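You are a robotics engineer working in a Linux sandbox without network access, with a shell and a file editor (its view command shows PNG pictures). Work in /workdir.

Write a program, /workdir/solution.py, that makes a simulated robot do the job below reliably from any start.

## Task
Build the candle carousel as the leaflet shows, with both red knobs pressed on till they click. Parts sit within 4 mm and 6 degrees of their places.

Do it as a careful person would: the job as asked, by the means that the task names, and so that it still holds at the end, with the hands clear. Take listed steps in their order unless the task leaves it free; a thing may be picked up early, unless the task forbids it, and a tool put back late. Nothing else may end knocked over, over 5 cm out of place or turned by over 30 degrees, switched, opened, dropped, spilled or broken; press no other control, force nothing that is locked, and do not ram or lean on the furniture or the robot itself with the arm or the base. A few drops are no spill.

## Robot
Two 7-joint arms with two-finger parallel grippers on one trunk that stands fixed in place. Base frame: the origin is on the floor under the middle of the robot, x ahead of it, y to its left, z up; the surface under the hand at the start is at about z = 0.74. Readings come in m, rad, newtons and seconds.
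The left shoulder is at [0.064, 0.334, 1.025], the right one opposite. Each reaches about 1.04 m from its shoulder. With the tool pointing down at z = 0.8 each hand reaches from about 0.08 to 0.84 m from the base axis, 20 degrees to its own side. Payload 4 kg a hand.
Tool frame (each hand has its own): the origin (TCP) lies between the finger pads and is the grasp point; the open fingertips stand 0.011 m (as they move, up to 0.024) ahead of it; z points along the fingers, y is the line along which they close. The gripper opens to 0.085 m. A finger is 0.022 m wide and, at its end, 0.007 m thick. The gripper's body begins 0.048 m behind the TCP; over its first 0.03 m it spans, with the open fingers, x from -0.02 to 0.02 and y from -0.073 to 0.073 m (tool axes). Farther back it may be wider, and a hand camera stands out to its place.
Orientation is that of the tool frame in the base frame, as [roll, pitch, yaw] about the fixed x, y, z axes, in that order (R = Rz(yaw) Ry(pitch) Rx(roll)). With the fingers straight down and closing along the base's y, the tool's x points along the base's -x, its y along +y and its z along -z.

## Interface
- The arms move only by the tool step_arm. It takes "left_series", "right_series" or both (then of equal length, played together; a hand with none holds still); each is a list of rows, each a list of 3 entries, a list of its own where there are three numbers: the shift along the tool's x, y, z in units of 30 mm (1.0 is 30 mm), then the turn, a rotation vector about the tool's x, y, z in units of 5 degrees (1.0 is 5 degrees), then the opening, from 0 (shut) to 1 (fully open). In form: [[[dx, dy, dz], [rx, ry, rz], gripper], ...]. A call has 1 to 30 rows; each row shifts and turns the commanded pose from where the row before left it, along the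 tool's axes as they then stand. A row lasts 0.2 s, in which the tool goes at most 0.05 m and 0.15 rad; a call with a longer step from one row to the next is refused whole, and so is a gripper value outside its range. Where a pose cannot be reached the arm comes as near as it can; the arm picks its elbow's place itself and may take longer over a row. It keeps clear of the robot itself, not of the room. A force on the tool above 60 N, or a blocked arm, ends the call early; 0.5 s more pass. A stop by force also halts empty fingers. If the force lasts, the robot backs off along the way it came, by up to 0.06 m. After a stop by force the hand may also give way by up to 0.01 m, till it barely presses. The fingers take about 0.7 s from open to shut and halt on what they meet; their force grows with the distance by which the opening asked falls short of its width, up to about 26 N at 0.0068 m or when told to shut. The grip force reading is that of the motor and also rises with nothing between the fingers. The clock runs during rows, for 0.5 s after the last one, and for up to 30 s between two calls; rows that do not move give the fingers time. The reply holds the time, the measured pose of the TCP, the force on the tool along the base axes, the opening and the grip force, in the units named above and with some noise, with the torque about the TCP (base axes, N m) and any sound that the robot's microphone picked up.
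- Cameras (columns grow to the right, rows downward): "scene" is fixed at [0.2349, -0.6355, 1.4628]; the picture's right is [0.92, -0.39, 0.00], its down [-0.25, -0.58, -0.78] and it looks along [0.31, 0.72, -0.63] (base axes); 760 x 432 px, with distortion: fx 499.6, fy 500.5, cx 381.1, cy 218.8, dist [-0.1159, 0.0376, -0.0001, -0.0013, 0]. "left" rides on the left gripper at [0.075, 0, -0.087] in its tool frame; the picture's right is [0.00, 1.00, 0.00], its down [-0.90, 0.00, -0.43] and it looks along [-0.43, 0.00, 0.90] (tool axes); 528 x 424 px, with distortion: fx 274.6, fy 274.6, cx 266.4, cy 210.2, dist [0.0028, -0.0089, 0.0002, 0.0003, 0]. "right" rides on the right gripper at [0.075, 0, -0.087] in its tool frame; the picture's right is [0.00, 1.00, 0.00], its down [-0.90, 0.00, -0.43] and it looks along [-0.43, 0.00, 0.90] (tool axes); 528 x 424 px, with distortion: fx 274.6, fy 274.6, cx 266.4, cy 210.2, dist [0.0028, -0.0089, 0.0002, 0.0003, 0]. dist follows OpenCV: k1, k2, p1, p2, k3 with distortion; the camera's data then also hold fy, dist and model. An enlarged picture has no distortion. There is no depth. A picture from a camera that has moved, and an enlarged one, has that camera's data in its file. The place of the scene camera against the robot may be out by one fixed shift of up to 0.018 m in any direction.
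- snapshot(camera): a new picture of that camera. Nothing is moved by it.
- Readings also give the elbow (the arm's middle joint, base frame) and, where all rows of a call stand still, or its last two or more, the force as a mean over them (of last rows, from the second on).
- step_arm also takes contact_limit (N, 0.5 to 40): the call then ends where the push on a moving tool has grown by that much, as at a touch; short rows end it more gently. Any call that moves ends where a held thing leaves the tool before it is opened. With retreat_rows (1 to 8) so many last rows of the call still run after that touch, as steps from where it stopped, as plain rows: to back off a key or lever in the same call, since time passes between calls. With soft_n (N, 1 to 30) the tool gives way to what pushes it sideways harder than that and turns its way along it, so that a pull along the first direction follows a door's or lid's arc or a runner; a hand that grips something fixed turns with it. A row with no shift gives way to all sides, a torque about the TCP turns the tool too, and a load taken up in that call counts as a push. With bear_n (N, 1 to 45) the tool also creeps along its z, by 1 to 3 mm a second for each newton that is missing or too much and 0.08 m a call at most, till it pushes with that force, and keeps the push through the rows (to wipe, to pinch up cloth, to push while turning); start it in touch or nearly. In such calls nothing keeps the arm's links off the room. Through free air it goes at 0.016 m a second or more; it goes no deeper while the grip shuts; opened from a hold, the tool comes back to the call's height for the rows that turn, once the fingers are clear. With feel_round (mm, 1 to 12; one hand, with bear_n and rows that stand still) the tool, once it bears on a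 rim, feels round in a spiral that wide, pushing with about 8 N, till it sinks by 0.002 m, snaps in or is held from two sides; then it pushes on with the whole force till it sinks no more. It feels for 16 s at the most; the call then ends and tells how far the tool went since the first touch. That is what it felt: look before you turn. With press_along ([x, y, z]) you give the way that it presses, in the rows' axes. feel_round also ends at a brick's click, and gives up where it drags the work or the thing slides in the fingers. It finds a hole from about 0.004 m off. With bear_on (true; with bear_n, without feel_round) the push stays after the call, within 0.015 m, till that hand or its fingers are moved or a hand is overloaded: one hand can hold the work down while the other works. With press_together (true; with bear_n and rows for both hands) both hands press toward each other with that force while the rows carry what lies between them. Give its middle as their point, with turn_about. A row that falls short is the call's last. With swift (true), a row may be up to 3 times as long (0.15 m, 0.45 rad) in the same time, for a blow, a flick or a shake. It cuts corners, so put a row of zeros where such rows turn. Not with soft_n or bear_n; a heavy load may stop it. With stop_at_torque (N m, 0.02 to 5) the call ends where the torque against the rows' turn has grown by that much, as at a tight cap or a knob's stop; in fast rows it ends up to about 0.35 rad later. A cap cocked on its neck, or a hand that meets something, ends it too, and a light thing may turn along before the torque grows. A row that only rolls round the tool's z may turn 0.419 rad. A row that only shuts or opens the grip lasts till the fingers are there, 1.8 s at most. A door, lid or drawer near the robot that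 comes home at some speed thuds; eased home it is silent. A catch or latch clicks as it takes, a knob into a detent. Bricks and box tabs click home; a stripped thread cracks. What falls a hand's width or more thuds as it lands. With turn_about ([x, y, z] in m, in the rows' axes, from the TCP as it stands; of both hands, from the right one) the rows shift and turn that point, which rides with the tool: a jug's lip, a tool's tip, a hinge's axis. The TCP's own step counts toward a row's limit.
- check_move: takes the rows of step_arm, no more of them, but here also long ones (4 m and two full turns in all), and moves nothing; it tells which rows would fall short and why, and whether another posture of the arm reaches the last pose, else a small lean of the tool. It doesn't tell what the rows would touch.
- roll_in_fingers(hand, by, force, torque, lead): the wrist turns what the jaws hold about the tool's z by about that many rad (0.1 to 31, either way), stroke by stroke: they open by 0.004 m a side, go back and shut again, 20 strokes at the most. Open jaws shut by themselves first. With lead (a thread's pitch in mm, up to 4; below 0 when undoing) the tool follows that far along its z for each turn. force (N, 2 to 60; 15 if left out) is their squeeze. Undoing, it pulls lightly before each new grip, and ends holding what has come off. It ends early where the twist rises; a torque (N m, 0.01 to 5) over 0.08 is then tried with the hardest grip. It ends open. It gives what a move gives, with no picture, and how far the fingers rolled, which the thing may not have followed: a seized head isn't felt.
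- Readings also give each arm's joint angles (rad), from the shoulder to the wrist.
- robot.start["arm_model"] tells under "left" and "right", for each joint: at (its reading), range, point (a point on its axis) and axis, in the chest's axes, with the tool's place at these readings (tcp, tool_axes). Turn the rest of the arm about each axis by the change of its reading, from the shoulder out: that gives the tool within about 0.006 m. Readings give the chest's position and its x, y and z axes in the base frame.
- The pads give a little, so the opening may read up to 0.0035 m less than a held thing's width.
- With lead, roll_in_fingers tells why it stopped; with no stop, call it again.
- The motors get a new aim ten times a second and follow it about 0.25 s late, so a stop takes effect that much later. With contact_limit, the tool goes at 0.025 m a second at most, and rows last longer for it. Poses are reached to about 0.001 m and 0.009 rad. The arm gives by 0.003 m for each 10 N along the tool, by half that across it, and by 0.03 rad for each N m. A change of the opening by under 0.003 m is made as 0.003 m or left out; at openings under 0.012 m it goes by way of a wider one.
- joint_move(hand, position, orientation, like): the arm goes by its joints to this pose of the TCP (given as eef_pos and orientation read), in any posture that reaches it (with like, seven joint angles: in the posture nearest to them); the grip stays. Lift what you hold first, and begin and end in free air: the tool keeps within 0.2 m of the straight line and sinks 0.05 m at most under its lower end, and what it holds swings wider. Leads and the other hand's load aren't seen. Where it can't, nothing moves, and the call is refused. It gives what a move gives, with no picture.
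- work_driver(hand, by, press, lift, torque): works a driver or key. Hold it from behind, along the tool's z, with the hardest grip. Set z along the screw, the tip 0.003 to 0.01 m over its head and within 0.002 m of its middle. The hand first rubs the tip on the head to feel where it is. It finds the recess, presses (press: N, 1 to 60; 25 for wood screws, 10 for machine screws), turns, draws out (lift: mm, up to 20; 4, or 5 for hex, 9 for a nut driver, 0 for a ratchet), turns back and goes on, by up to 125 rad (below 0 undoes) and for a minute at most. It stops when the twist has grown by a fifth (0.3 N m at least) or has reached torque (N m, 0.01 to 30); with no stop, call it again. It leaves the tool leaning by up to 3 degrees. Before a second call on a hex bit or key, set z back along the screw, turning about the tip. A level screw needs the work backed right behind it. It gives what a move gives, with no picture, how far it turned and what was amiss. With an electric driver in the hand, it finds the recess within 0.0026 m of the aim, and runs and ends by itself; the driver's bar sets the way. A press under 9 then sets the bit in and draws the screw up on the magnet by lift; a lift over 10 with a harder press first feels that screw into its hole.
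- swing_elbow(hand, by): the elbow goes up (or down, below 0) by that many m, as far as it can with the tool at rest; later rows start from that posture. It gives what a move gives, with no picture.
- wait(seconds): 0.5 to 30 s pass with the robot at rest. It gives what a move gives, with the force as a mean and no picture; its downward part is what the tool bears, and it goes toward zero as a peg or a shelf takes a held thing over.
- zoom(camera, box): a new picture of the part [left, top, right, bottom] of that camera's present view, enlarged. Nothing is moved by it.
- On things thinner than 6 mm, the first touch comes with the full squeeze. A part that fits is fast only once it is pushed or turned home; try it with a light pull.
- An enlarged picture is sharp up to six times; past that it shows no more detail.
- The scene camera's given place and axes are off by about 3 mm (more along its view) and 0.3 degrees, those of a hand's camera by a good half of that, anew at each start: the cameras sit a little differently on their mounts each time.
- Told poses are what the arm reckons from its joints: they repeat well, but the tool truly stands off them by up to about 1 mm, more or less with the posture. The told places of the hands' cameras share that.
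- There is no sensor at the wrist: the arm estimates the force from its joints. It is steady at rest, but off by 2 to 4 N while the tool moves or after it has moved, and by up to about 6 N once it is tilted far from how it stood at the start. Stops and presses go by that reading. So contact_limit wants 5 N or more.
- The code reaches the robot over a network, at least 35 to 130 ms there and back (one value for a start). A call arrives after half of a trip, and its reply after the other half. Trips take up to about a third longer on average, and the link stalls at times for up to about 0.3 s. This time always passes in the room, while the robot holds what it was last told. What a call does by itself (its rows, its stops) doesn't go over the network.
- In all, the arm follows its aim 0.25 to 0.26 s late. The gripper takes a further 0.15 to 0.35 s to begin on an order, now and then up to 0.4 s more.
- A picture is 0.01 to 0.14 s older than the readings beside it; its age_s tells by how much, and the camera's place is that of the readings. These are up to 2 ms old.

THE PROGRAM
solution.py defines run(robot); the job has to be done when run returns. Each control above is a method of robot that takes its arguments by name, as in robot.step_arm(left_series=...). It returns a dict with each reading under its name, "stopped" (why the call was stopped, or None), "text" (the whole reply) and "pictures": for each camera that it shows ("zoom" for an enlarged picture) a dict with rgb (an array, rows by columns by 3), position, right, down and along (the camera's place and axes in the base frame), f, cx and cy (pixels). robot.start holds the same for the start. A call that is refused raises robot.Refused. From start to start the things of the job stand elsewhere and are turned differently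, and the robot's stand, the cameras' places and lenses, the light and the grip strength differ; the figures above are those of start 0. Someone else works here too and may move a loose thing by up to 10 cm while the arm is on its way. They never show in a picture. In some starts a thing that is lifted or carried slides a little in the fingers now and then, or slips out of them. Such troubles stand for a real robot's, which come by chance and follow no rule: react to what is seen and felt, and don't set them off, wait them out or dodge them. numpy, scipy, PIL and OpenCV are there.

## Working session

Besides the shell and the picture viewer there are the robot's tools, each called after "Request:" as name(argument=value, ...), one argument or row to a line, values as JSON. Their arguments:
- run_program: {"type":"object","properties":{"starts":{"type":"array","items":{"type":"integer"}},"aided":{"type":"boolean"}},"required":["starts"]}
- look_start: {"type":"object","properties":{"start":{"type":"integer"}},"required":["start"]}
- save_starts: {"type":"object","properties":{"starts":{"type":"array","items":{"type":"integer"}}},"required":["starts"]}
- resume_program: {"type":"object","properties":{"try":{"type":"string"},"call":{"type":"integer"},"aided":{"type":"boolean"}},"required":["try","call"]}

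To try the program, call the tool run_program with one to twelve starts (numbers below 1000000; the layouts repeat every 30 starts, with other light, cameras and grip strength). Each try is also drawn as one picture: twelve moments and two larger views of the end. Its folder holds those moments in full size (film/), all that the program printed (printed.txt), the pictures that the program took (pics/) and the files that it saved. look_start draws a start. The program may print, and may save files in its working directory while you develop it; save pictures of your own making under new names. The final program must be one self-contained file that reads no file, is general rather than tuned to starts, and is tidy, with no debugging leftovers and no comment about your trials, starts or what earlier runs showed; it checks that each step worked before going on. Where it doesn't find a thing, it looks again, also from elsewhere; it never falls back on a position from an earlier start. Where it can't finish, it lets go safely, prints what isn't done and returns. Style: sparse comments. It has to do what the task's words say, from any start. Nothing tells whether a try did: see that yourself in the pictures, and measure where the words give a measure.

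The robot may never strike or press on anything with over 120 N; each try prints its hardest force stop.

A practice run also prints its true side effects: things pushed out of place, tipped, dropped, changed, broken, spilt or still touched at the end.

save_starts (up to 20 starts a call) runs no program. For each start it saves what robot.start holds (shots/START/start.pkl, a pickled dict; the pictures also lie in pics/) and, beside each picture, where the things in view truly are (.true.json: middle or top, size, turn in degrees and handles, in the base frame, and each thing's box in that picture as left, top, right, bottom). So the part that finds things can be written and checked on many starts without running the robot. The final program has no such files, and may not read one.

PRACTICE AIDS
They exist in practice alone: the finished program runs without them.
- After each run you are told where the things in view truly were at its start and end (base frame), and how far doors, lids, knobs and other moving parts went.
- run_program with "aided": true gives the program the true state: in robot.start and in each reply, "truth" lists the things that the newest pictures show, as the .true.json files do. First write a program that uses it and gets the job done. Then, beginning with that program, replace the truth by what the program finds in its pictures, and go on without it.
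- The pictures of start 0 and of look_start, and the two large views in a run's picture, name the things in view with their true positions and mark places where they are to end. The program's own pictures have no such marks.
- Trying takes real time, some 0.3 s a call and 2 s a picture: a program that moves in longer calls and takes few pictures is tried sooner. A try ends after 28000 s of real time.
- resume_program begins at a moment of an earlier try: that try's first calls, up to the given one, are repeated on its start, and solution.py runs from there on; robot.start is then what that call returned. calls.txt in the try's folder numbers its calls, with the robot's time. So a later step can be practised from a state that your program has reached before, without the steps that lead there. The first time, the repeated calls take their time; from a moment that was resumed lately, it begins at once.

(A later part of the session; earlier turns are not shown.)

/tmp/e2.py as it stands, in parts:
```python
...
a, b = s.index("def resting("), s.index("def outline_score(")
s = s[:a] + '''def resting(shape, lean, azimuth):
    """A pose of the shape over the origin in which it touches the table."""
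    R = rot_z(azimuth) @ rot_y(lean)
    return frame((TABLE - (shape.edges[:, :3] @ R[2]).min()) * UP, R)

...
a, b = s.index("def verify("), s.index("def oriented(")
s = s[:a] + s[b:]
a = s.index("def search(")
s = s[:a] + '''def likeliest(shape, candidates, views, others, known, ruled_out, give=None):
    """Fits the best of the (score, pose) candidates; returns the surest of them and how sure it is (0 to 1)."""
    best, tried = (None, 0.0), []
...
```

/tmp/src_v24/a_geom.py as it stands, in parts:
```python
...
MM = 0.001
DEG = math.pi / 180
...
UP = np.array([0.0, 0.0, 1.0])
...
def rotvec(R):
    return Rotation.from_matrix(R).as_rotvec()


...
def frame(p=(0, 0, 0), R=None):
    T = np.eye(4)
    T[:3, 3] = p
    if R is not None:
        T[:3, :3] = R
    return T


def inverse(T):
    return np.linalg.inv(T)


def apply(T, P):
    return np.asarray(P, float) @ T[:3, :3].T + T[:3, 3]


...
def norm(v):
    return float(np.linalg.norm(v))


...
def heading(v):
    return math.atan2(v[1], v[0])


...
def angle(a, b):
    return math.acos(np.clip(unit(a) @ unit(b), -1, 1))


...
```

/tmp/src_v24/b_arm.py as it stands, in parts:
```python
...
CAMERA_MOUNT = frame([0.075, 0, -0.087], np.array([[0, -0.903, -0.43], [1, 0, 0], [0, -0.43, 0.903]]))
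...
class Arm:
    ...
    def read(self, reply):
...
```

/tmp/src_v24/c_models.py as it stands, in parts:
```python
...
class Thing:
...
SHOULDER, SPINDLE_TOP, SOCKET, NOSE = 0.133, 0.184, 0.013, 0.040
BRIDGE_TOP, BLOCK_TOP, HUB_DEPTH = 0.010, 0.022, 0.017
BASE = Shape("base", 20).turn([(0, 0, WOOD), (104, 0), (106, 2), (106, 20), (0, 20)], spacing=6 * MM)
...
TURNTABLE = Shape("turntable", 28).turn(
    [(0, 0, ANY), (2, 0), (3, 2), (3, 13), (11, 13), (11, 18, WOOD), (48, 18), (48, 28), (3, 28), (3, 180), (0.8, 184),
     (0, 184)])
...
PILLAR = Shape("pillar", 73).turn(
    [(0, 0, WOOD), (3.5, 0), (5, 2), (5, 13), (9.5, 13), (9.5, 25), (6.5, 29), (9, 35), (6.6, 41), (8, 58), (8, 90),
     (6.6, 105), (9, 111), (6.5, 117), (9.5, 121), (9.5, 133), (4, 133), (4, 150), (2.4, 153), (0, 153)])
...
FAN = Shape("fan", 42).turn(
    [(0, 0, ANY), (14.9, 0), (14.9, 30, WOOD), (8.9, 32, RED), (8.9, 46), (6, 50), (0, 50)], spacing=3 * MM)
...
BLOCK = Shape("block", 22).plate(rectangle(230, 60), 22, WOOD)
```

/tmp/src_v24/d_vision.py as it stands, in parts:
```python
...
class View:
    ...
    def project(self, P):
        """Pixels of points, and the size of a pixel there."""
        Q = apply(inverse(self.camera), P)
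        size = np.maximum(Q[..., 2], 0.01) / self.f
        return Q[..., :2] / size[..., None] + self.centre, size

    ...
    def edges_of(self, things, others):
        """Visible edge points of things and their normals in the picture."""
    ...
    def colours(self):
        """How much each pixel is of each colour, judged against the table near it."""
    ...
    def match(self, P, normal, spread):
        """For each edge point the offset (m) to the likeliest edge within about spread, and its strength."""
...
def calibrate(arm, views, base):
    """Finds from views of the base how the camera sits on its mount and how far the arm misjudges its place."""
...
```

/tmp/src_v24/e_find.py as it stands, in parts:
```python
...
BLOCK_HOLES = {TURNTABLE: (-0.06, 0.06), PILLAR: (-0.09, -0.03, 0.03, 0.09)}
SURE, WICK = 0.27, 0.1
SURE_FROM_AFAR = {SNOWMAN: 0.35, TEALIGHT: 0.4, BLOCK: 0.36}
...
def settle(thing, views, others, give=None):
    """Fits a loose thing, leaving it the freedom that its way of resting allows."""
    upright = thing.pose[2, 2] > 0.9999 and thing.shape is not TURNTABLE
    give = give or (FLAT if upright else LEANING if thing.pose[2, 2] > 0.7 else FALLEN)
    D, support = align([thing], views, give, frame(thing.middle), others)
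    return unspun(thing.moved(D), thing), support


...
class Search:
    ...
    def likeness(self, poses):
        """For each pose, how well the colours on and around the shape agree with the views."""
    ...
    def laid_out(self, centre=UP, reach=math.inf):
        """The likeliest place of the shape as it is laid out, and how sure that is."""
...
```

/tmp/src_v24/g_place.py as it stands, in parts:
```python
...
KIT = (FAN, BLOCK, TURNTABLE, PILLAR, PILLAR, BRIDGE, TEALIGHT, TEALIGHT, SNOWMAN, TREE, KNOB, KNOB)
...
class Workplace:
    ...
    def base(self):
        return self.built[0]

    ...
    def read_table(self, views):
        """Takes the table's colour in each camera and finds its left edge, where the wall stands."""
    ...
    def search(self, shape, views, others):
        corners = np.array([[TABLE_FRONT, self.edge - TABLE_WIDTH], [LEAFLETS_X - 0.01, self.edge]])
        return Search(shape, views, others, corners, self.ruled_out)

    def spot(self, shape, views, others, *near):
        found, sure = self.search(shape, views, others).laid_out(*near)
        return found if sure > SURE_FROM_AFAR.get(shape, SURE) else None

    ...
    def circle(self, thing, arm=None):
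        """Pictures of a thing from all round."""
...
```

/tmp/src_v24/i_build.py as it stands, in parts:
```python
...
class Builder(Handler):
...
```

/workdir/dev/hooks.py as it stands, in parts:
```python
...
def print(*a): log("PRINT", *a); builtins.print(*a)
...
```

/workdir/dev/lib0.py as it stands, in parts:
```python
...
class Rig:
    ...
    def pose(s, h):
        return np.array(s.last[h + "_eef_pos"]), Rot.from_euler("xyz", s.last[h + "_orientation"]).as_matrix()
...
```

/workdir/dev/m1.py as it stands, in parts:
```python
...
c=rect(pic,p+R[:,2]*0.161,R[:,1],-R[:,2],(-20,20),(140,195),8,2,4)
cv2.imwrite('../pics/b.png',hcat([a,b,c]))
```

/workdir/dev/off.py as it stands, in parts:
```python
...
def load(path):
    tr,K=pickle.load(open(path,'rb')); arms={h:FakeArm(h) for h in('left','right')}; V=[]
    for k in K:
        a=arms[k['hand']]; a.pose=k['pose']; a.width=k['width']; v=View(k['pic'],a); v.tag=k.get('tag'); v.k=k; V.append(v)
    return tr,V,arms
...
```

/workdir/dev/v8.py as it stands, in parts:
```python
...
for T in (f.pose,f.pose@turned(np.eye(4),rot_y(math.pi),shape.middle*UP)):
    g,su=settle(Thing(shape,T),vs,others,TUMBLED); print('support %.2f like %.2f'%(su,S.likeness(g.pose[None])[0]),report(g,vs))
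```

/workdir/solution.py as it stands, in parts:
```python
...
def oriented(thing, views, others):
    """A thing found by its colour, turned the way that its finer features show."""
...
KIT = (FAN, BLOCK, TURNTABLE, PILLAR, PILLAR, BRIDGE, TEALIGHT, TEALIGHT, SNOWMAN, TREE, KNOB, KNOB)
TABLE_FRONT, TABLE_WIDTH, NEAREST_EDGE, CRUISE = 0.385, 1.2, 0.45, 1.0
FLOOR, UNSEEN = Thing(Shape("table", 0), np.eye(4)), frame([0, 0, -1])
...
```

```bash
cd /workdir; sed -n 1,125p src/d_vision.py; sed -n 200,229p src/b_arm.py; cat runs/036_start109/pics/011_zoom.json | head -c 600; echo; cat dev/off.py | head -40
```

```text
# ---------------------------------------------------------------- measuring in pictures

UNITS = np.array([MM, MM, MM, DEG, DEG, DEG])


class View:
    def __init__(self, picture, arm):
        self.arm, self.tool = arm, arm.pose
        self.rgb = picture["rgb"]
        self.f, self.centre = picture["f"], np.array([picture["cx"], picture["cy"]])
        axes = Rotation.from_matrix(np.column_stack([picture[k] for k in ("right", "down", "along")])).as_matrix()
        self.told = frame(picture["position"], axes)
        self.hand = hand_boxes(arm.width)[:7] + np.array([[-1.5], [1.5]]) * MM

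    @property
    def camera(self):
        return shifted(self.told @ self.arm.camera_error, self.arm.offset)

    def project(self, P):
        """Pixels of points, and the size of a pixel there."""
        Q = apply(inverse(self.camera), P)
        size = np.maximum(Q[..., 2], 0.01) / self.f
        return Q[..., :2] / size[..., None] + self.centre, size

    @property
    def ground(self):
        """For each pixel, the point at the table's height that it looks at."""
        uv = (np.dstack(np.meshgrid(*map(np.arange, self.rgb.shape[1::-1]))) - self.centre) / self.f
        eye, rays = self.camera[:3, 3], uv @ self.camera[:3, :2].T + self.camera[:3, 2]
        return eye + rays * (TABLE - eye[2]) / rays[..., 2:]

    def sees(self, P, things=()):
        """Which points are in the picture and hidden neither by the hand nor by the things."""
        uv, eye = self.project(P)[0], self.camera[:3, 3]
        seen = ((uv > 2) & (uv < np.array(self.rgb.shape[1::-1]) - 3)).all(1)
        tool = inverse(self.tool)
        seen[seen] = ~boxes_hide(self.hand, apply(tool, P[seen]), apply(tool, eye))
        for thing in things:
            if seen.any():
                seen[seen] = ~thing.hides(P[seen], eye)
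        return seen

    def edges_of(self, things, others):
        """Visible edge points of things and their normals in the picture."""
        found = []
        for thing in things:
            P, tangent, lifted = thing.shape.outline(apply(inverse(thing.pose), self.camera[:3, 3]))
            found.append([apply(thing.pose, Q) for Q in (P, P + 1e-4 * tangent, lifted)])
        P, ahead, lifted = map(np.vstack, zip(*found))
        seen = self.sees(lifted, [*things, *others])
        run = self.project(ahead[seen])[0] - self.project(P[seen])[0]
        return P[seen], unit(run[:, ::-1] * [1, -1])

    def pixels(self, P):
        uv = np.rint(self.project(P)[0]).astype(int)
        return uv[..., 1].clip(0, self.rgb.shape[0] - 1), uv[..., 0].clip(0, self.rgb.shape[1] - 1)

    def sample(self, picture, P):
        return picture[self.pixels(P)].astype(np.float32)

    @cached_property
    def logs(self):
        """Logarithms of red to green, of green, and of blue to green."""
        logs = np.log(cv2.GaussianBlur(self.rgb.astype(np.float32), (0, 0), 0.7) + 8)
        return (logs - logs[..., 1:2] * np.float32([1, 0, 1])).astype(np.float16)

    @cached_property
    def colours(self):
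        """How much each pixel is of each colour, judged against the table near it."""
        tones = self.logs - self.arm.table_colour
        table = expit((0.12 - abs(tones[..., 0]) - abs(tones[..., 2])) / 0.02) * (abs(tones[..., 1]) < 0.5)
        weighted = np.dstack([tones * table[..., None], table])
        coarse = cv2.resize(weighted, None, fx=0.125, fy=0.125, interpolation=cv2.INTER_AREA)
        near = cv2.resize(cv2.GaussianBlur(coarse, (0, 0), self.f / 70), self.rgb.shape[1::-1])
        r, light, b = np.moveaxis(tones - near[..., :3] / (near[..., 3:] + 0.03), -1, 0)
        warmth = r - b
        glare = expit((self.rgb.max(-1) - np.float32(222)) / 6)
        pale = glare * expit((light + warmth - 0.2) / 0.04) * expit((0.3 - r - b) / 0.05)
        warm = expit((warmth - 0.27) / 0.04) * expit((-b - 0.1) / 0.03) * expit((r - 0.03) / 0.04)
        wood = warm * expit((0.5 - r - b) / 0.08)
        plain = expit((0.4 - warmth) / 0.04) * expit((r + 0.1) / 0.03)
        maps = {RED: expit((r + b - 0.35) / 0.08),
                GREEN: expit((-r - 0.12) / 0.04) * expit((-b - 0.15) / 0.05),
                WOOD: np.maximum(wood, 0.8 * pale),
                WHITE: plain * expit((light + 1.5 * warmth - 0.17) / 0.05) * expit((light + 0.25) / 0.1),
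                DARK: plain * expit((warmth - 0.04) / 0.025) * expit((-light - 0.2) / 0.1),
                ANY: 0 * r,
                BARE: table}
        return np.dstack([maps[colour] for colour in sorted(maps)]).astype(np.float16)

    @cached_property
    def clear(self):
        """Which pixels lie inside the picture and off the hand."""
        mask = np.zeros(self.rgb.shape[:2], np.uint8)
        mask[1:-1, 1:-1] = 1
        for corners in box_corners(self.hand).reshape(-1, 8, 3):
            uv = np.rint(self.project(apply(self.tool, corners))[0]).clip(-9999, 9999)
            cv2.fillConvexPoly(mask, cv2.convexHull(uv.astype(np.int32)), 0)
        return mask

    def blurred(self, gamma, blur):
        return cv2.GaussianBlur(cv2.LUT(self.rgb, np.linspace(0, 1, 256, dtype=np.float32) ** gamma), (0, 0), blur)

    @lru_cache(24)
    def tones(self, blur):
        return self.blurred(2.2, blur)

    @lru_cache(64)
    def grain(self, blur):
        """The edge at each pixel as the cosine and sine of twice its angle, shorter where it is faint."""
        smooth = self.blurred(0.5, blur)
        du, dv = (cv2.Sobel(smooth, -1, k, 1 - k, scale=blur / 3) for k in (1, 0))
        uu, uv, vv = (np.einsum("ijk,ijk->ij", a, b) for a, b in ((du, du), (du, dv), (dv, dv)))
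        return (np.dstack([uu - vv, 2 * uv]) * (self.clear / (uu + vv + 0.08 ** 2))[..., None]).astype(np.float16)

    def contrast(self, uv, normal, offsets, blur):
        """Strength of an edge, 0 to 1, and its raw slope, at offsets across each point."""
        blur = round(blur, 1)
        step = max(1.0, blur)
        tangent = normal[:, ::-1] * [1, -1]
        at = uv[:, None] + offsets[:, None] * normal[:, None]

        def tone(shift):
            grid = (at + shift[:, None]).astype(np.float32)
            return cv2.remap(self.tones(blur), grid, None, cv2.INTER_LINEAR, borderMode=cv2.BORDER_REPLICATE)

    def take_posture(self, T):
        orientation = Rotation.from_matrix(T[:3, :3]).as_euler("xyz")
        with suppress(Trouble):
            self.read(self.call("joint_move", hand=self.name, position=(T[:3, 3] - self.offset).tolist(),
                                orientation=orientation.tolist(), like=self.posture(T).tolist()))
            self.commanded = self.pose

    def viewpoint(self, target, distance, azimuth, tilt):
        """The tool pose that centres a point in the hand camera."""
        R = pointing(azimuth, tilt)
        return frame(target - R @ apply(CAMERA_MOUNT, [0, 0, distance]), R)

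    def tile(self, low, high):
        """An enlarged picture of a part of the view, given in shares of its width and height."""
        size = np.array(self.robot.start["pictures"][self.name]["rgb"].shape[1::-1])
        box = [int(round(v)) for v in (*(low * size), *(high * size))]
        return View(self.call("zoom", camera=self.name, box=box)["pictures"]["zoom"], self)

    def picture(self, points):
        """An enlarged picture that takes in the points."""
        lens = self.robot.start["pictures"][self.name]
        P = apply(inverse(self.pose @ CAMERA_MOUNT), points)
        uv = lens["f"] * P[:, :2] / np.maximum(P[:, 2:], 0.02) + [lens["cx"], lens["cy"]]
        uv = np.clip(uv / lens["rgb"].shape[1::-1], 0, 1)
        half = max(np.ptp(uv, axis=0).max(), 1 / 6) / 2
        middle = np.clip((uv.min(0) + uv.max(0)) / 2, half, 1 - half)
        return self.tile(middle - half, middle + half)


{"position": [0.5881, -0.1388, 1.1694], "right": [0.002, -1.0, 0.0025], "down": [-0.9637, -0.0013, 0.2671], "along": [-0.2671, -0.0029, -0.9637], "f": 432.2, "cx": 427.6, "cy": 337.7, "age_s": 0.107}
import pickle,sys,glob,time
exec(''.join(open(f).read() for f in sorted(glob.glob('/workdir/src/[a-e]_*.py'))))
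from mk import tile
np.set_printoptions(precision=2,suppress=True,linewidth=200)
class FakeArm:
    def __init__(s,n): s.name=n; s.camera_error=np.eye(4); s.offset=np.zeros(3)
    def adjust(s,o): s.offset=o
def load(path):
    tr,K=pickle.load(open(path,'rb')); arms={h:FakeArm(h) for h in('left','right')}; V=[]
    for k in K:
        a=arms[k['hand']]; a.pose=k['pose']; a.width=k['width']; v=View(k['pic'],a); v.tag=k.get('tag'); v.k=k; V.append(v)
    return tr,V,arms
def draw(v,things,others=(),sc=1):
    im=cv2.resize(v.rgb[...,::-1],None,fx=sc,fy=sc,interpolation=cv2.INTER_CUBIC).copy()
    for t in things:
        P,n=v.edges_of([t],[o for o in [*things,*others] if o is not t])
        if len(P)==0: continue
        off,m=v.match(P,n,0.2*MM); uv,size=v.project(P)
        for (x,y),o,mm,z in zip(uv,off,m,size):
            ok=mm>0.25 and abs(o)<max(0.45*MM,1.2*z)
            cv2.circle(im,(int(((x+0.5)*sc-0.5)*16),int(((y+0.5)*sc-0.5)*16)),12,(0,255,0) if ok else (255,0,255),-1,cv2.LINE_AA,4)
    return im
NAMES={'carousel base':BASE,'carousel turntable':TURNTABLE,'turned fir tree':TREE,'turned snowman':SNOWMAN,'carousel pillar':PILLAR,'carousel bridge':BRIDGE,'carousel fan':FAN,'carousel tealight':TEALIGHT,'ball knob':KNOB,'spindle block':BLOCK}
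def truth_pose(t): return frame([*t['centre'][:2],t['foot_top_z'][0]],rot_z(t['yaw']*DEG))

def truth_thing(t): return Thing(NAMES[t['name']],truth_pose(t))
def loadcal(d):
    tr,V,arms=load(d+'/keep.pkl'); b=truth_thing([t for t in tr if t['name']=='carousel base'][0]); out={}
    for h,a in arms.items():
        out[h]=calibrate(a,[v for v in V if v.tag=='base' and v.arm is a],b)
    return tr,V,arms,out
def refs(S,arms):
    G=np.mgrid[0.42:0.74:0.01,-0.33:0.55:0.01,0.74:0.75:1].reshape(3,-1).T
    for a in arms.values():
        a.table_colour=np.median(np.vstack([v.sample(v.logs,G[v.sees(G)]) for v in S if v.arm is a]),0)
PAL=np.array([[0,0,255],[0,255,0],[0,140,200],[255,255,255],[255,0,200],[0,0,0],[0,0,0],[90,40,0]])
def classes(v): return np.clip(v.colours@PAL,0,255).astype(np.uint8)
```

```bash
cd /workdir; python3 - <<'E'
import cv2,glob,numpy as np
num=lambda f:int(f.split('/')[-1].split('_')[0])
fs=sorted(glob.glob('runs/036_start109/pics/*_zoom.png'),key=num)
print([num(f) for f in fs[:60]])
pick=[fs[i] for i in (4,5,6,7,22,23,24,25)]
ims=[]
for f in pick:
    im=cv2.resize(cv2.imread(f),(380,305)); cv2.putText(im,str(num(f)),(5,20),0,0.7,(0,255,255),2); ims.append(im)
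cv2.imwrite('pics/b.png',np.vstack([np.hstack(ims[:4]),np.hstack(ims[4:8])]))
E
```

```text
[11, 12, 17, 18, 21, 22, 24, 25, 30, 31, 35, 36, 40, 44, 47, 52, 55, 60, 64, 66, 71, 74, 78, 79, 82, 83, 88, 89, 92, 93, 97, 99, 101, 106, 109, 112, 115, 118, 122, 125, 129, 132, 135, 139, 142, 147, 150, 152, 156, 158, 162, 164, 167, 171, 174, 178, 181, 184, 188, 190]
```

View /workdir/pics/b.png

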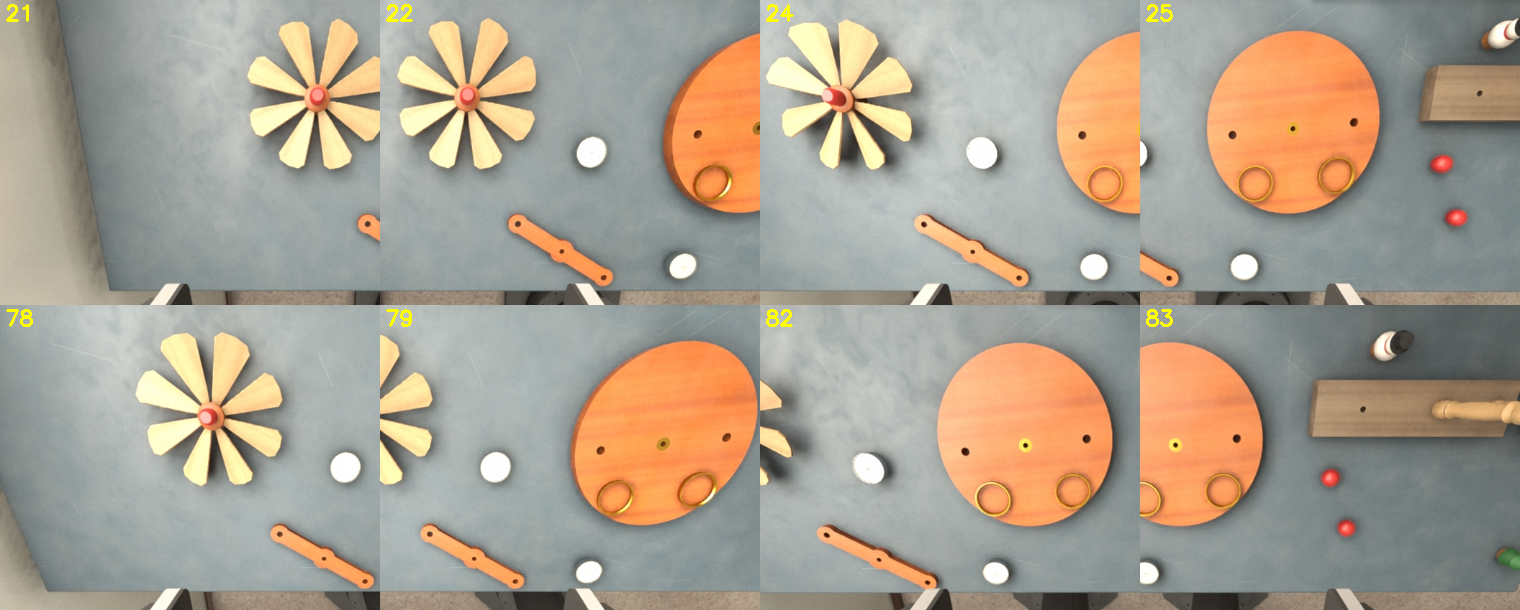

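```bash
cd /workdir; cat > dev/z1.py <<'E'
import glob,json,sys,pickle
exec(''.join(open(f).read() for f in sorted(glob.glob('/workdir/src/*.py'))))
np.set_printoptions(precision=1,suppress=True,linewidth=200)
class Rb: pass
def world():
    rb=Rb(); rb.start=pickle.load(open('/workdir/shots/0/start.pkl','rb')); return Builder(rb)
def view(W,run,n,hand):
    p=json.load(open(f'/workdir/runs/{run}/pics/{n:03d}_zoom.json')); p['rgb']=cv2.imread(f'/workdir/runs/{run}/pics/{n:03d}_zoom.png')[...,::-1].copy()
    a=W.arms[hand]; axes=Rotation.from_matrix(np.column_stack([p[k] for k in ("right","down","along")])).as_matrix()
    a.pose=frame(p['position'],axes)@inverse(CAMERA_MOUNT); a.width=0.085
    return View(p,a)
def show(t): return t and '%s %s tilt %.0f yaw %.0f'%(t.shape.name,t.pose[:3,3]*1000,angle(t.pose[:3,2],UP)/DEG,heading(t.pose[:3,0])/DEG)
def setup(run='036_start109'):
    W=world()
    views=[view(W,run,n,0) for n in (21,22,24,25)]+[view(W,run,n,1) for n in (30,31,35,36)]
    W.read_table(views); base=W.spot(BASE,views,[]); W.built=[base]
    for h,ns in ((1,(40,44,47,52,55)),(0,(60,64,66,71,74))):
        base.pose=calibrate(W.arms[h],[view(W,run,n,h) for n in ns],base)
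    return W,views
if __name__=='__main__':
    W,views=setup(); print(W.edge,show(W.base))
    found=[W.base]
    for shape in KIT:
        t,s=W.search(shape,views,found).laid_out(); print('%.2f'%s,shape.name,show(t))
        if s>SURE_FROM_AFAR.get(shape,SURE): found.append(t)
E
cd dev; OMP_NUM_THREADS=1 python3 z1.py; cd ..; python3 - <<'E'
import cv2,numpy as np
ims=[]
for n in (30,31,35,36):
    im=cv2.resize(cv2.imread(f'runs/036_start109/pics/{n:03d}_zoom.png'),(380,305)); cv2.putText(im,str(n),(5,20),0,0.7,(0,255,255),2); ims.append(im)
cv2.imwrite('pics/b.png',np.hstack(ims))
E
```

```text
0.7149999999999999 base [622.2  48.3 740. ] tilt 0 yaw -84
0.65 fan fan [654.7 410.  740. ] tilt 0 yaw 20
0.46 block block [ 663.2 -232.6  740. ] tilt 0 yaw 90
0.56 turntable turntable [ 667.  -418.   739.1] tilt 1 yaw -113
0.25 pillar pillar [ 664.2 -262.8  749. ] tilt 0 yaw 0
0.25 pillar pillar [ 664.2 -262.8  749. ] tilt 0 yaw 0
0.77 bridge bridge [459.3 275.  740. ] tilt 0 yaw 58
0.76 tealight tealight [439.2 104.1 740. ] tilt 0 yaw -0
0.65 tealight tealight [593.7 250.5 740. ] tilt 0 yaw 0
0.41 snowman snowman [ 725.2 -188.   740. ] tilt 0 yaw 0
0.56 tree tree [ 462.8 -432.1  740. ] tilt 0 yaw -0
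0.55 knob knob [ 580.2 -151.1  740. ] tilt 0 yaw 0
0.55 knob knob [ 509.3 -184.2  740. ] tilt 0 yaw -0
```

View /workdir/pics/b.png

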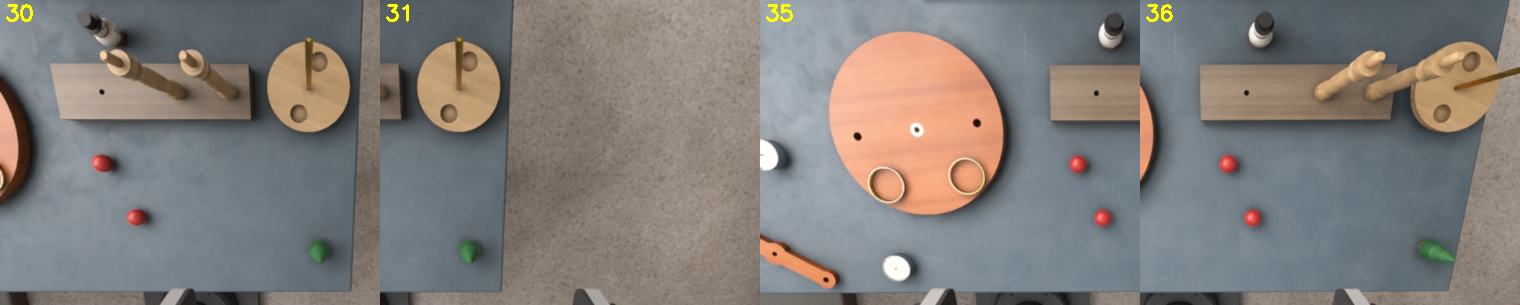

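```bash
cd /workdir; sed -n 125,240p src/d_vision.py; cat > dev/z2.py <<'E'
from z1 import *
W,views=setup()
found=[W.base]
for shape in (FAN,BLOCK,TURNTABLE): found.append(W.search(shape,views,found).laid_out()[0])
S=W.search(PILLAR,views,found); block=found[2]
for x in BLOCK_HOLES[PILLAR]:
    t=Thing(PILLAR,frame(apply(block.pose,[x,0,BLOCK_TOP-SOCKET])))
    f,sup=settle(t,views,found); print(x,show(f),'support %.2f like %.2f'%(sup,S.likeness(f.pose[None])[0]), 'no-claim like %.2f'%W.search(PILLAR,views,found[:2]).likeness(f.pose[None])[0])
for a in W.arms: print(a.name,a.camera_error[:3,3]*1000,rotvec(a.camera_error[:3,:3])*1000,a.offset*1000,a.table_colour)
PAL=np.array([[0,0,255],[0,255,0],[0,140,200],[255,255,255],[255,0,200],[0,0,0],[90,40,0]])
ims=[]
for i in (4,7):
    v=views[i]; c=np.clip(v.colours@PAL[:v.colours.shape[2]],0,255).astype(np.uint8); c[~S.free[i]]//=2
    im=v.rgb[...,::-1].copy()
    for x in (-0.09,-0.03):
        t=settle(Thing(PILLAR,frame(apply(block.pose,[x,0,BLOCK_TOP-SOCKET]))),views,found)[0]
        P,n=v.edges_of([t],found); off,m=v.match(P,n,0.2*MM); uv,size=v.project(P)
        for (u,w),o,mm,z in zip(uv,off,m,size): cv2.circle(im,(int(u),int(w)),1,(0,255,0) if mm>0.25 and abs(o)<max(0.45*MM,1.2*z) else (255,0,255),-1)
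    ims.append(np.hstack([im[40:340,100:800],c[40:340,100:800]]))
cv2.imwrite('../pics/b.png',np.vstack(ims))
E
cd dev; OMP_NUM_THREADS=1 python3 z2.py
```

```text
            return cv2.remap(self.tones(blur), grid, None, cv2.INTER_LINEAR, borderMode=cv2.BORDER_REPLICATE)
        a, b = (sum(tone(step * (side * normal + k * tangent)) for k in (-1.5, 0, 1.5)) / 3 for side in (-1, 1))
        contrast = (((a + 0.004) ** 0.22 - (b + 0.004) ** 0.22) ** 2).sum(-1)
        return contrast / (contrast + 0.05 ** 2), np.linalg.norm(a - b, axis=-1)

    def match(self, P, normal, spread):
        """For each edge point the offset (m) to the likeliest edge within about spread, and its strength."""
        uv, size = self.project(P)
        window = max(spread / np.median(size), 1.0)
        blur = float(np.clip(window / 4, 0.7, 2.0))
        step = max(0.5, window / 8)
        offsets = np.arange(-math.ceil(2.5 * window / step), math.ceil(2.5 * window / step) + 1) * step
        strength, slope = self.contrast(uv, normal, offsets, blur)
        left, mid, right = slope[:, :-2], slope[:, 1:-1], slope[:, 2:]
        merit = strength[:, 1:-1] * ((mid >= left) & (mid > right))
        best = (merit * np.exp(-0.5 * (offsets[1:-1] / window) ** 2)).argmax(1)
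        left, mid, right, merit = (a[np.arange(len(P)), best] for a in (left, mid, right, merit))
        fraction = np.clip(0.5 * (left - right) / np.minimum(left - 2 * mid + right, -1e-6), -0.5, 0.5)
        return (offsets[best + 1] + fraction * step) * size, merit


def motion(F, twist):
    """The motion that shifts and turns the frame F along and about its own axes."""
    return F @ frame(twist[:3], rot(twist[3:])) @ inverse(F)


def guess(things, views, give, F, others):
    """The motion, among many within about give, that lays a group's outline best on the edges in the views."""
    give, random = np.array(give) * UNITS, np.random.default_rng(0)
    outlines = []
    for view in views:
        P, normal = view.edges_of(things, others)
        if len(P) >= 8:
            pick = random.permutation(len(P))[:100]
            x, y = normal[pick].T
            bearing = np.column_stack([x * x - y * y, 2 * x * y])
            outlines.append((view, apply(inverse(F), P[pick]), bearing, np.median(view.project(P)[1])))
    twists = np.zeros((1, 6))
    for scale in (1, 0.4, 0.16, 0.07) if outlines else ():
        twists = np.vstack([twists, np.resize(twists, (480, 6)) + scale * give * random.normal(size=(480, 6))])
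        turns = Rotation.from_rotvec(twists[:, 3:]).as_matrix()
        merit = -0.008 * ((twists / give) ** 2).sum(1)
        for view, P, bearing, pixel in outlines:
            moved = apply(F, P @ turns.transpose(0, 2, 1) + twists[:, None, :3])
            blur = 2 ** (round(2 * math.log2(np.clip(0.25 * scale * give[:3].max() / pixel, 0.7, 8))) / 2)
            along = (view.sample(view.grain(blur), moved) * bearing).sum(-1)
            merit += np.maximum(along, 0).sum(1) / sum(len(outline[1]) for outline in outlines)
        twists = twists[np.argsort(-merit)[:12]]
    return motion(F, twists[0])


def fit(things, views, give, F=None, others=(), spread=2 * MM):
    """Fits a rigid group to the edges in the views. give: how far (mm, degrees) it may be off along and about F's axes.

    Returns the motion that brings it there and the share of its outline that the pictures bear out."""
    F = things[0].pose if F is None else F
    give = np.array(give) * UNITS
    twist, support = np.zeros(6), 0.0
    for spread in np.geomspace(spread, 0.2 * MM, 8):
        A, b = np.diag(give ** -2.0), -twist / give ** 2
        borne, total = 0.0, 0
        group = [thing.moved(motion(F, twist)) for thing in things]
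        for view in views:
            P, normal = view.edges_of(group, others)
            if len(P) < 8:
                continue
            offset, merit = view.match(P, normal, spread)
            size = view.project(P)[1]
            pixel, camera = float(np.median(size)), view.camera
            N = normal @ camera[:3, :2].T
            N = N - camera[:3, 2] * ((N * (P - camera[:3, 3])).sum(1) / (size * view.f))[:, None]
            J = np.hstack([N @ F[:3, :3], np.cross(P - F[:3, 3] - F[:3, :3] @ twist[:3], N) @ F[:3, :3]])
            weight = merit / (1 + (offset / max(spread, pixel)) ** 2)
            weight *= min(1, 40 / len(P)) / (max(0.15 * MM, 0.5 * pixel) ** 2 + (spread / 3) ** 2)
            A, b = A + J.T @ (J * weight[:, None]), b + J.T @ (weight * offset)
            borne += ((merit > 0.25) & (abs(offset) < max(0.45 * MM, 1.2 * pixel))).sum()
            total += len(P)
        twist, support = twist + np.linalg.solve(A, b), (borne + 3) / (total + 6)
    return motion(F, twist), support


def align(things, views, give, F, others=()):
    """Like fit, but from farther off."""
    D = guess(things, views, give, F, others)
    for spread in (2 * MM, MM):
        step, support = fit([thing.moved(D) for thing in things], views, give, F, others, spread)
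        D = step @ D
    return D, support


def calibrate(arm, views, base):
    """Finds from views of the base how the camera sits on its mount and how far the arm misjudges its place."""
    marks = np.array([level(a) * 0.09 + BASE_TOP * UP for a in np.arange(4) * math.pi / 2])
    seen = []
    for view in views:
        D, support = align([base], [view], (6, 6, 4, 1, 1, 3), frame(base.middle))
        if support > 0.75:
            seen.append((view.told, apply(inverse(view.camera) @ D @ base.pose, marks)))
    if len(seen) < 4:
        raise Trouble("the base is not seen well enough to check the camera")

    flat = frame([*base.pose[:2, 3], TABLE], rot_z(heading(base.pose[:3, 0])))

    def unpack(x):
        return frame(x[:3] * MM, rot(x[3:6] * MM)), flat @ frame(x[6:9] * MM, rot(x[9:] * MM))

    def residual(x):
        error, T = unpack(x)
        misses = [(apply(told @ error, P) - apply(T, marks)).ravel() / (0.6 * MM) for told, P in seen]
        return np.concatenate(misses + [x[:3] / 1.5, x[3:6] / 3, x[8:11] / [1.0, 2, 2]])
    result = least_squares(residual, np.zeros(12), loss="soft_l1")
    if np.sqrt(np.mean(result.fun ** 2)) > 1.5:
        raise Trouble("the views of the base do not agree")
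    arm.camera_error, T = unpack(result.x)
    arm.adjust(flat[:3, 3] - T[:3, 3])
    return frame(flat[:3, 3], rot_z(heading(T[:3, 0])))
-0.09 pillar [ 663.8 -323.2  749. ] tilt 0 yaw -0 support 0.49 like 0.43 no-claim like 0.65
-0.03 pillar [ 664.2 -262.8  749. ] tilt 0 yaw 0 support 0.56 like 0.45 no-claim like 0.64
0.03 pillar [ 666.  -202.7  749. ] tilt 0 yaw -0 support 0.04 like 0.20 no-claim like 0.37
0.09 pillar [ 666.  -145.7  749. ] tilt 0 yaw 0 support 0.05 like 0.20 no-claim like 0.37
left [1.7 2.7 1.2] [-0.1  2.   1.4] [ 3.2  2.8 -0.1] [-0.   5.1 -0. ]
right [-0.5  0.6  2.4] [0.2 0.7 1. ] [2.7 1.1 0. ] [-0.1  5.   0.1]
```

View /workdir/pics/b.png

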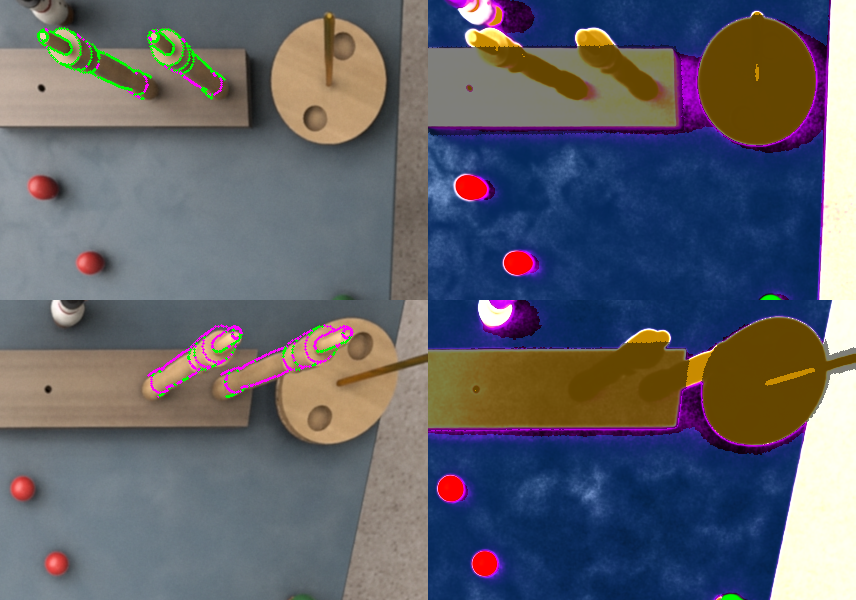

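```bash
cd /workdir; ls runs | tail -45 | tr '\n' ' '; cat > dev/z3.py <<'E'
from z1 import *
import os
def nums(run): return sorted(int(os.path.basename(f).split('_')[0]) for f in glob.glob(f'/workdir/runs/{run}/pics/*_zoom.png'))
def prepare(run):
    W=world(); ns=nums(run)
    if 'NEAREST_EDGE' in open(f'/workdir/runs/{run}/solution.py').read(): ns=ns[4:]
    ys=[json.load(open(f'/workdir/runs/{run}/pics/{n:03d}_zoom.json'))['position'][1] for n in ns[:8]]
    views=[view(W,run,n,int(y<0)) for n,y in zip(ns[:8],ys)]
    W.read_table(views); base=W.spot(BASE,views,[]); W.built=[base]
    for h,part in ((1,ns[8:13]),(0,ns[13:18])):
        base.pose=calibrate(W.arms[h],[view(W,run,n,h) for n in part],base)
    return W,views
def report(run):
    W,views=prepare(run); found=[W.base]; out=[]; holes=''
    for shape in KIT:
        S=W.search(shape,views,found); t,s=S.laid_out(); out.append('%s%2.0f'%(shape.name[:3],s*100))
        blocks=[b for b in found if b.shape is BLOCK]
        if shape in BLOCK_HOLES and blocks and not any(f.shape is shape for f in found):
            holes+=' |'+shape.name[0]
            for x in BLOCK_HOLES[shape]:
                c=Thing(shape,frame(apply(blocks[0].pose,[x,0,BLOCK_TOP-SOCKET])))
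                f,sup=settle(oriented(c,views,found),views,found); holes+=' %2.0f/%2.0f'%(sup*100,S.likeness(f.pose[None])[0]*100)
        if s>SURE_FROM_AFAR.get(shape,SURE): found.append(t)
    return ' '.join(out)+holes
if __name__=='__main__':
    for run in sys.argv[1:]:
        try: print(run[:3],run[9:].rjust(3),report(run),flush=True)
        except Exception as e: print(run,'ERR',repr(e)[:80],flush=True)
E
cd dev; R=$(ls ../runs | grep -E '^0(29|3[0-6])_'); echo; echo $R | wc -w
(OMP_NUM_THREADS=1 python3 z3.py $(echo "$R" | awk 'NR%2==0') > /tmp/z3a.log 2>&1 &); OMP_NUM_THREADS=1 timeout 560 python3 z3.py $(echo "$R" | awk 'NR%2==1') > /tmp/z3b.log 2>&1; sleep 10; cat /tmp/z3a.log /tmp/z3b.log | sort
```

```text
026_start61 026_start62 026_start63 026_start64 026_start66 027_start62 027_start64 027_start66 028_start62 028_start68 028_start70 028_start72 029_start73 029_start75 029_start76 030_start20 030_start21 030_start22 030_start23 030_start24 031_start25 031_start26 031_start27 031_start28 031_start29 033_start50 033_start53 033_start55 033_start95 033_start97 034_start90 034_start91 034_start92 034_start93 034_start94 035_start100 035_start101 035_start96 035_start98 035_start99 036_start102 036_start104 036_start107 036_start108 036_start109 
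33
029  73 fan66 blo61 tur69 pil42 pil31 bri77 tea73 tea73 sno57 tre72 kno83 kno85 |t 31/30 20/26 |p 75/56 77/41  5/22  4/27
029  75 fan65 blo50 tur62 pil43 pil39 bri77 tea77 tea73 sno56 tre60 kno80 kno68 |t 32/30 22/30 |p 80/53 77/50 10/17 10/16
029  76 fan65 blo67 tur68 pil49 pil36 bri81 tea80 tea79 sno53 tre68 kno79 kno71 |t 29/29 22/27 |p 85/58 77/47  7/24  7/34
030  20 fan65 blo52 tur47 pil40 pil27 bri82 tea70 tea65 sno51 tre65 kno66 kno89 |t 32/26 96/49 |p 80/50 76/36 22/33 21/36
030  21 fan70 blo72 tur75 pil45 pil33 bri74 tea73 tea72 sno57 tre63 kno75 kno69 |t 29/27 38/26 |p 84/54 78/42 10/30  8/27
030  22 fan67 blo43 tur46 pil39 pil30 bri73 tea78 tea65 sno52 tre64 kno75 kno68 |t 38/29 96/48 |p 79/50 74/40 20/32 15/37
030  23 fan66 blo61 tur64 pil37 pil27 bri78 tea82 tea78 sno53 tre64 kno61 kno69 |t 30/28 23/36 |p 76/49 76/36 19/35  8/23
030  24 fan57 blo44 tur64 pil41 pil32 bri67 tea80 tea65 sno50 tre67 kno77 kno57 |t 29/32 27/34 |p 75/55 78/41  4/22 10/31
031  25 fan67 blo38 tur47 pil39 pil36 bri81 tea66 tea65 sno50 tre61 kno69 kno53 |t 25/33 94/50 |p 71/54 75/48 22/35 13/25
031  26 fan65 blo51 tur60 pil43 pil36 bri81 tea80 tea82 sno57 tre74 kno77 kno65 |t 43/30 40/35 |p 85/50 85/42 12/31  6/17
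031  27 fan70 blo75 tur74 pil33 pil31 bri77 tea75 tea69 sno52 tre70 kno86 kno69 |t 30/27 28/24 |p 77/40 81/41  9/27 11/20
031  28 fan68 blo70 tur77 pil33 pil32 bri79 tea75 tea72 sno52 tre71 kno63 kno94 |t 22/25 18/25 |p 83/40 79/37  5/25 12/21
031  29 fan70 blo70 tur76 pil51 pil45 bri82 tea73 tea76 sno52 tre69 kno90 kno59 |t 29/34 19/26 |p 84/60 82/55  7/16  4/17
033  50 fan67 blo49 tur47 pil38 pil26 bri81 tea79 tea75 sno50 tre61 kno67 kno85 |t 27/26 96/49 |p 75/50 73/36 21/33 17/37
033  53 fan68 blo57 tur60 pil37 pil27 bri81 tea75 tea75 sno59 tre68 kno71 kno57 |t 28/27 20/37 |p 81/46 76/36  7/33  8/26
033  55 fan71 blo47 tur48 pil43 pil39 bri80 tea78 tea66 sno60 tre68 kno70 kno89 |t 30/33 95/50 |p 79/55 81/48 24/35 12/24
033  95 fan71 blo69 tur77 pil42 pil40 bri80 tea78 tea69 sno57 tre61 kno75 kno88 |t 25/29 28/30 |p 80/51 79/53  8/18  6/15
033  97 fan64 blo57 tur70 pil33 pil30 bri77 tea66 tea64 sno40 tre55 kno72 kno72 |t 29/28 25/24 |p 71/46 62/49  9/24 13/21
034  90 fan64 blo42 tur55 pil35 pil32 bri74 tea78 tea82 sno50 tre58 kno72 kno72 |t 24/31 24/31 |p 69/50 66/49 10/21  6/20
034  91 fan66 blo64 tur71 pil39 pil39 bri78 tea71 tea64 sno46 tre66 kno73 kno60 |t 29/30 14/26 |p 74/51 75/52  6/23  3/15
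034  92 fan68 blo60 tur73 pil45 pil34 bri82 tea77 tea82 sno59 tre70 kno75 kno81 |t 27/28 23/31 |p 82/55 82/42  6/28  9/23
034  93 fan67 blo43 tur46 pil48 pil37 bri81 tea87 tea70 sno50 tre68 kno62 kno87 |t 22/33 94/49 |p 81/59 84/44 12/30 12/25
034  94 fan68 blo59 tur72 pil42 pil33 bri75 tea75 tea65 sno47 tre56 kno71 kno58 |t 23/34 16/26 |p 71/59 61/53  3/18  3/21
035  96 fan69 blo65 tur74 pil46 pil41 bri76 tea63 tea67 sno52 tre56 kno86 kno62 |t 21/34 19/25 |p 80/58 74/55  9/15  4/18
035  98 fan69 blo67 tur74 pil44 pil41 bri81 tea74 tea72 sno53 tre61 kno88 kno67 |t 27/32 20/25 |p 78/57 80/52  5/19  3/20
035  99 fan70 blo43 tur62 pil34 pil33 bri76 tea74 tea52 sno48 tre62 kno71 kno56 |t 25/28 20/31 |p 68/50 72/48  7/23 11/19
035 100 fan70 blo45 tur64 pil48 pil36 bri78 tea75 tea58 sno53 tre71 kno83 kno86 |t 21/30 17/34 |p 81/59 80/45  7/21  7/25
035 101 fan71 blo46 tur47 pil44 pil34 bri81 tea67 tea64 sno52 tre69 kno89 kno84 |t 29/30 95/49 |p 80/55 80/43 15/29 14/26
036 102 fan73 blo66 tur75 pil46 pil44 bri82 tea79 tea69 sno59 tre60 kno83 kno84 |t 29/31 17/25 |p 76/61 85/52  4/19  5/22
036 107 fan70 blo50 tur73 pil42 pil32 bri81 tea75 tea64 sno55 tre72 kno80 kno65 |t 30/28 34/32 |p 81/52 82/40  6/23  3/22
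036 109 fan65 blo46 tur56 pil25 pil25 bri77 tea76 tea65 sno41 tre56 kno55 kno55 |t 26/30 22/26 |p 49/43 56/45  4/20  5/20 |p 49/43 56/45  4/20  5/20
```

```bash
cd /workdir; grep -n "BLOCK" src/c_models.py; cat > dev/z4.py <<'E'
from z3 import *
for run in sys.argv[1:]:
    try:
        W,views=prepare(run); found=[W.base,W.spot(FAN,views,[W.base])]
        S=W.search(BLOCK,views,found); t,s=S.laid_out(); sup=settle(t,views,found)[1]; like=S.likeness(t.pose[None])[0]
        # false candidates: fit every candidate away from the true one, with no floor on the score
        cands=[]; S.likeliest=lambda c,give=None: cands.extend(c); S.laid_out()
        far=[(sc,T) for sc,T in sorted(cands,key=lambda c:-c[0]) if norm((T-t.pose)[:2,3])>0.02 or abs(math.sin(heading(T[:3,0])-heading(t.pose[:3,0])))>0.2][:10]
        res=[]
        for sc,T in far:
            f,u=settle(Thing(BLOCK,T),views,found)
            if norm((f.pose-t.pose)[:2,3])>0.008: res.append((round(u*S.likeness(f.pose[None])[0],2),round(sc,2),int(norm((f.pose-t.pose)[:2,3])*1000)))
        away=[r for r in res if r[2]>150]
        print(run[9:].rjust(3),'true %.2f = %.2f x %.2f'%(s,sup,like),'false',[float(x) for x in max(res)] if res else None,'elsewhere',[float(x) for x in max(away)] if away else None,flush=True)
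    except Exception as e: print(run,'ERR',repr(e)[:80],flush=True)
E
cd dev; (OMP_NUM_THREADS=1 python3 z4.py 031_start25 034_start90 035_start99 030_start22 034_start93 033_start95 > /tmp/z4a.log 2>&1 &); OMP_NUM_THREADS=1 timeout 560 python3 z4.py 030_start24 035_start100 036_start109 035_start101 036_start104 036_start108 > /tmp/z4b.log 2>&1; sleep 20; cat /tmp/z4a.log /tmp/z4b.log; cat /tmp/z3a.log | tail -2
```

```text
161:BRIDGE_TOP, BLOCK_TOP, HUB_DEPTH = 0.010, 0.022, 0.017
196:BLOCK = Shape("block", 22).plate(rectangle(230, 60), 22, WOOD)
 25 true 0.38 = 0.49 x 0.79 false [0.28, 0.72, 47.0] elsewhere None
 90 true 0.42 = 0.54 x 0.77 false [0.36, 0.68, 8.0] elsewhere None
 99 true 0.43 = 0.54 x 0.78 false [0.31, 0.72, 23.0] elsewhere None
 22 true 0.43 = 0.53 x 0.80 false [0.31, 0.66, 13.0] elsewhere None
 93 true 0.43 = 0.56 x 0.77 false [0.3, 0.74, 22.0] elsewhere None
 95 true 0.69 = 0.86 x 0.80 false [0.48, 0.68, 23.0] elsewhere None
 24 true 0.44 = 0.56 x 0.77 false [0.31, 0.69, 14.0] elsewhere None
100 true 0.45 = 0.58 x 0.77 false [0.31, 0.7, 13.0] elsewhere None
109 true 0.46 = 0.58 x 0.79 false [0.28, 0.7, 22.0] elsewhere None
101 true 0.46 = 0.58 x 0.79 false [0.31, 0.75, 13.0] elsewhere None
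104 true 0.53 = 0.66 x 0.81 false [0.32, 0.75, 18.0] elsewhere None
108 true 0.46 = 0.54 x 0.83 false [0.28, 0.77, 27.0] elsewhere None
036 104 fan71 blo53 tur72 pil44 pil37 bri79 tea67 tea62 sno53 tre70 kno86 kno81 |t 30/28 14/32 |p 84/52 82/45 10/29  5/21
036 108 fan69 blo46 tur50 pil40 pil30 bri75 tea72 tea63 sno53 tre61 kno74 kno66 |t 25/26 97/52 |p 83/49 78/39 16/29 20/30
```

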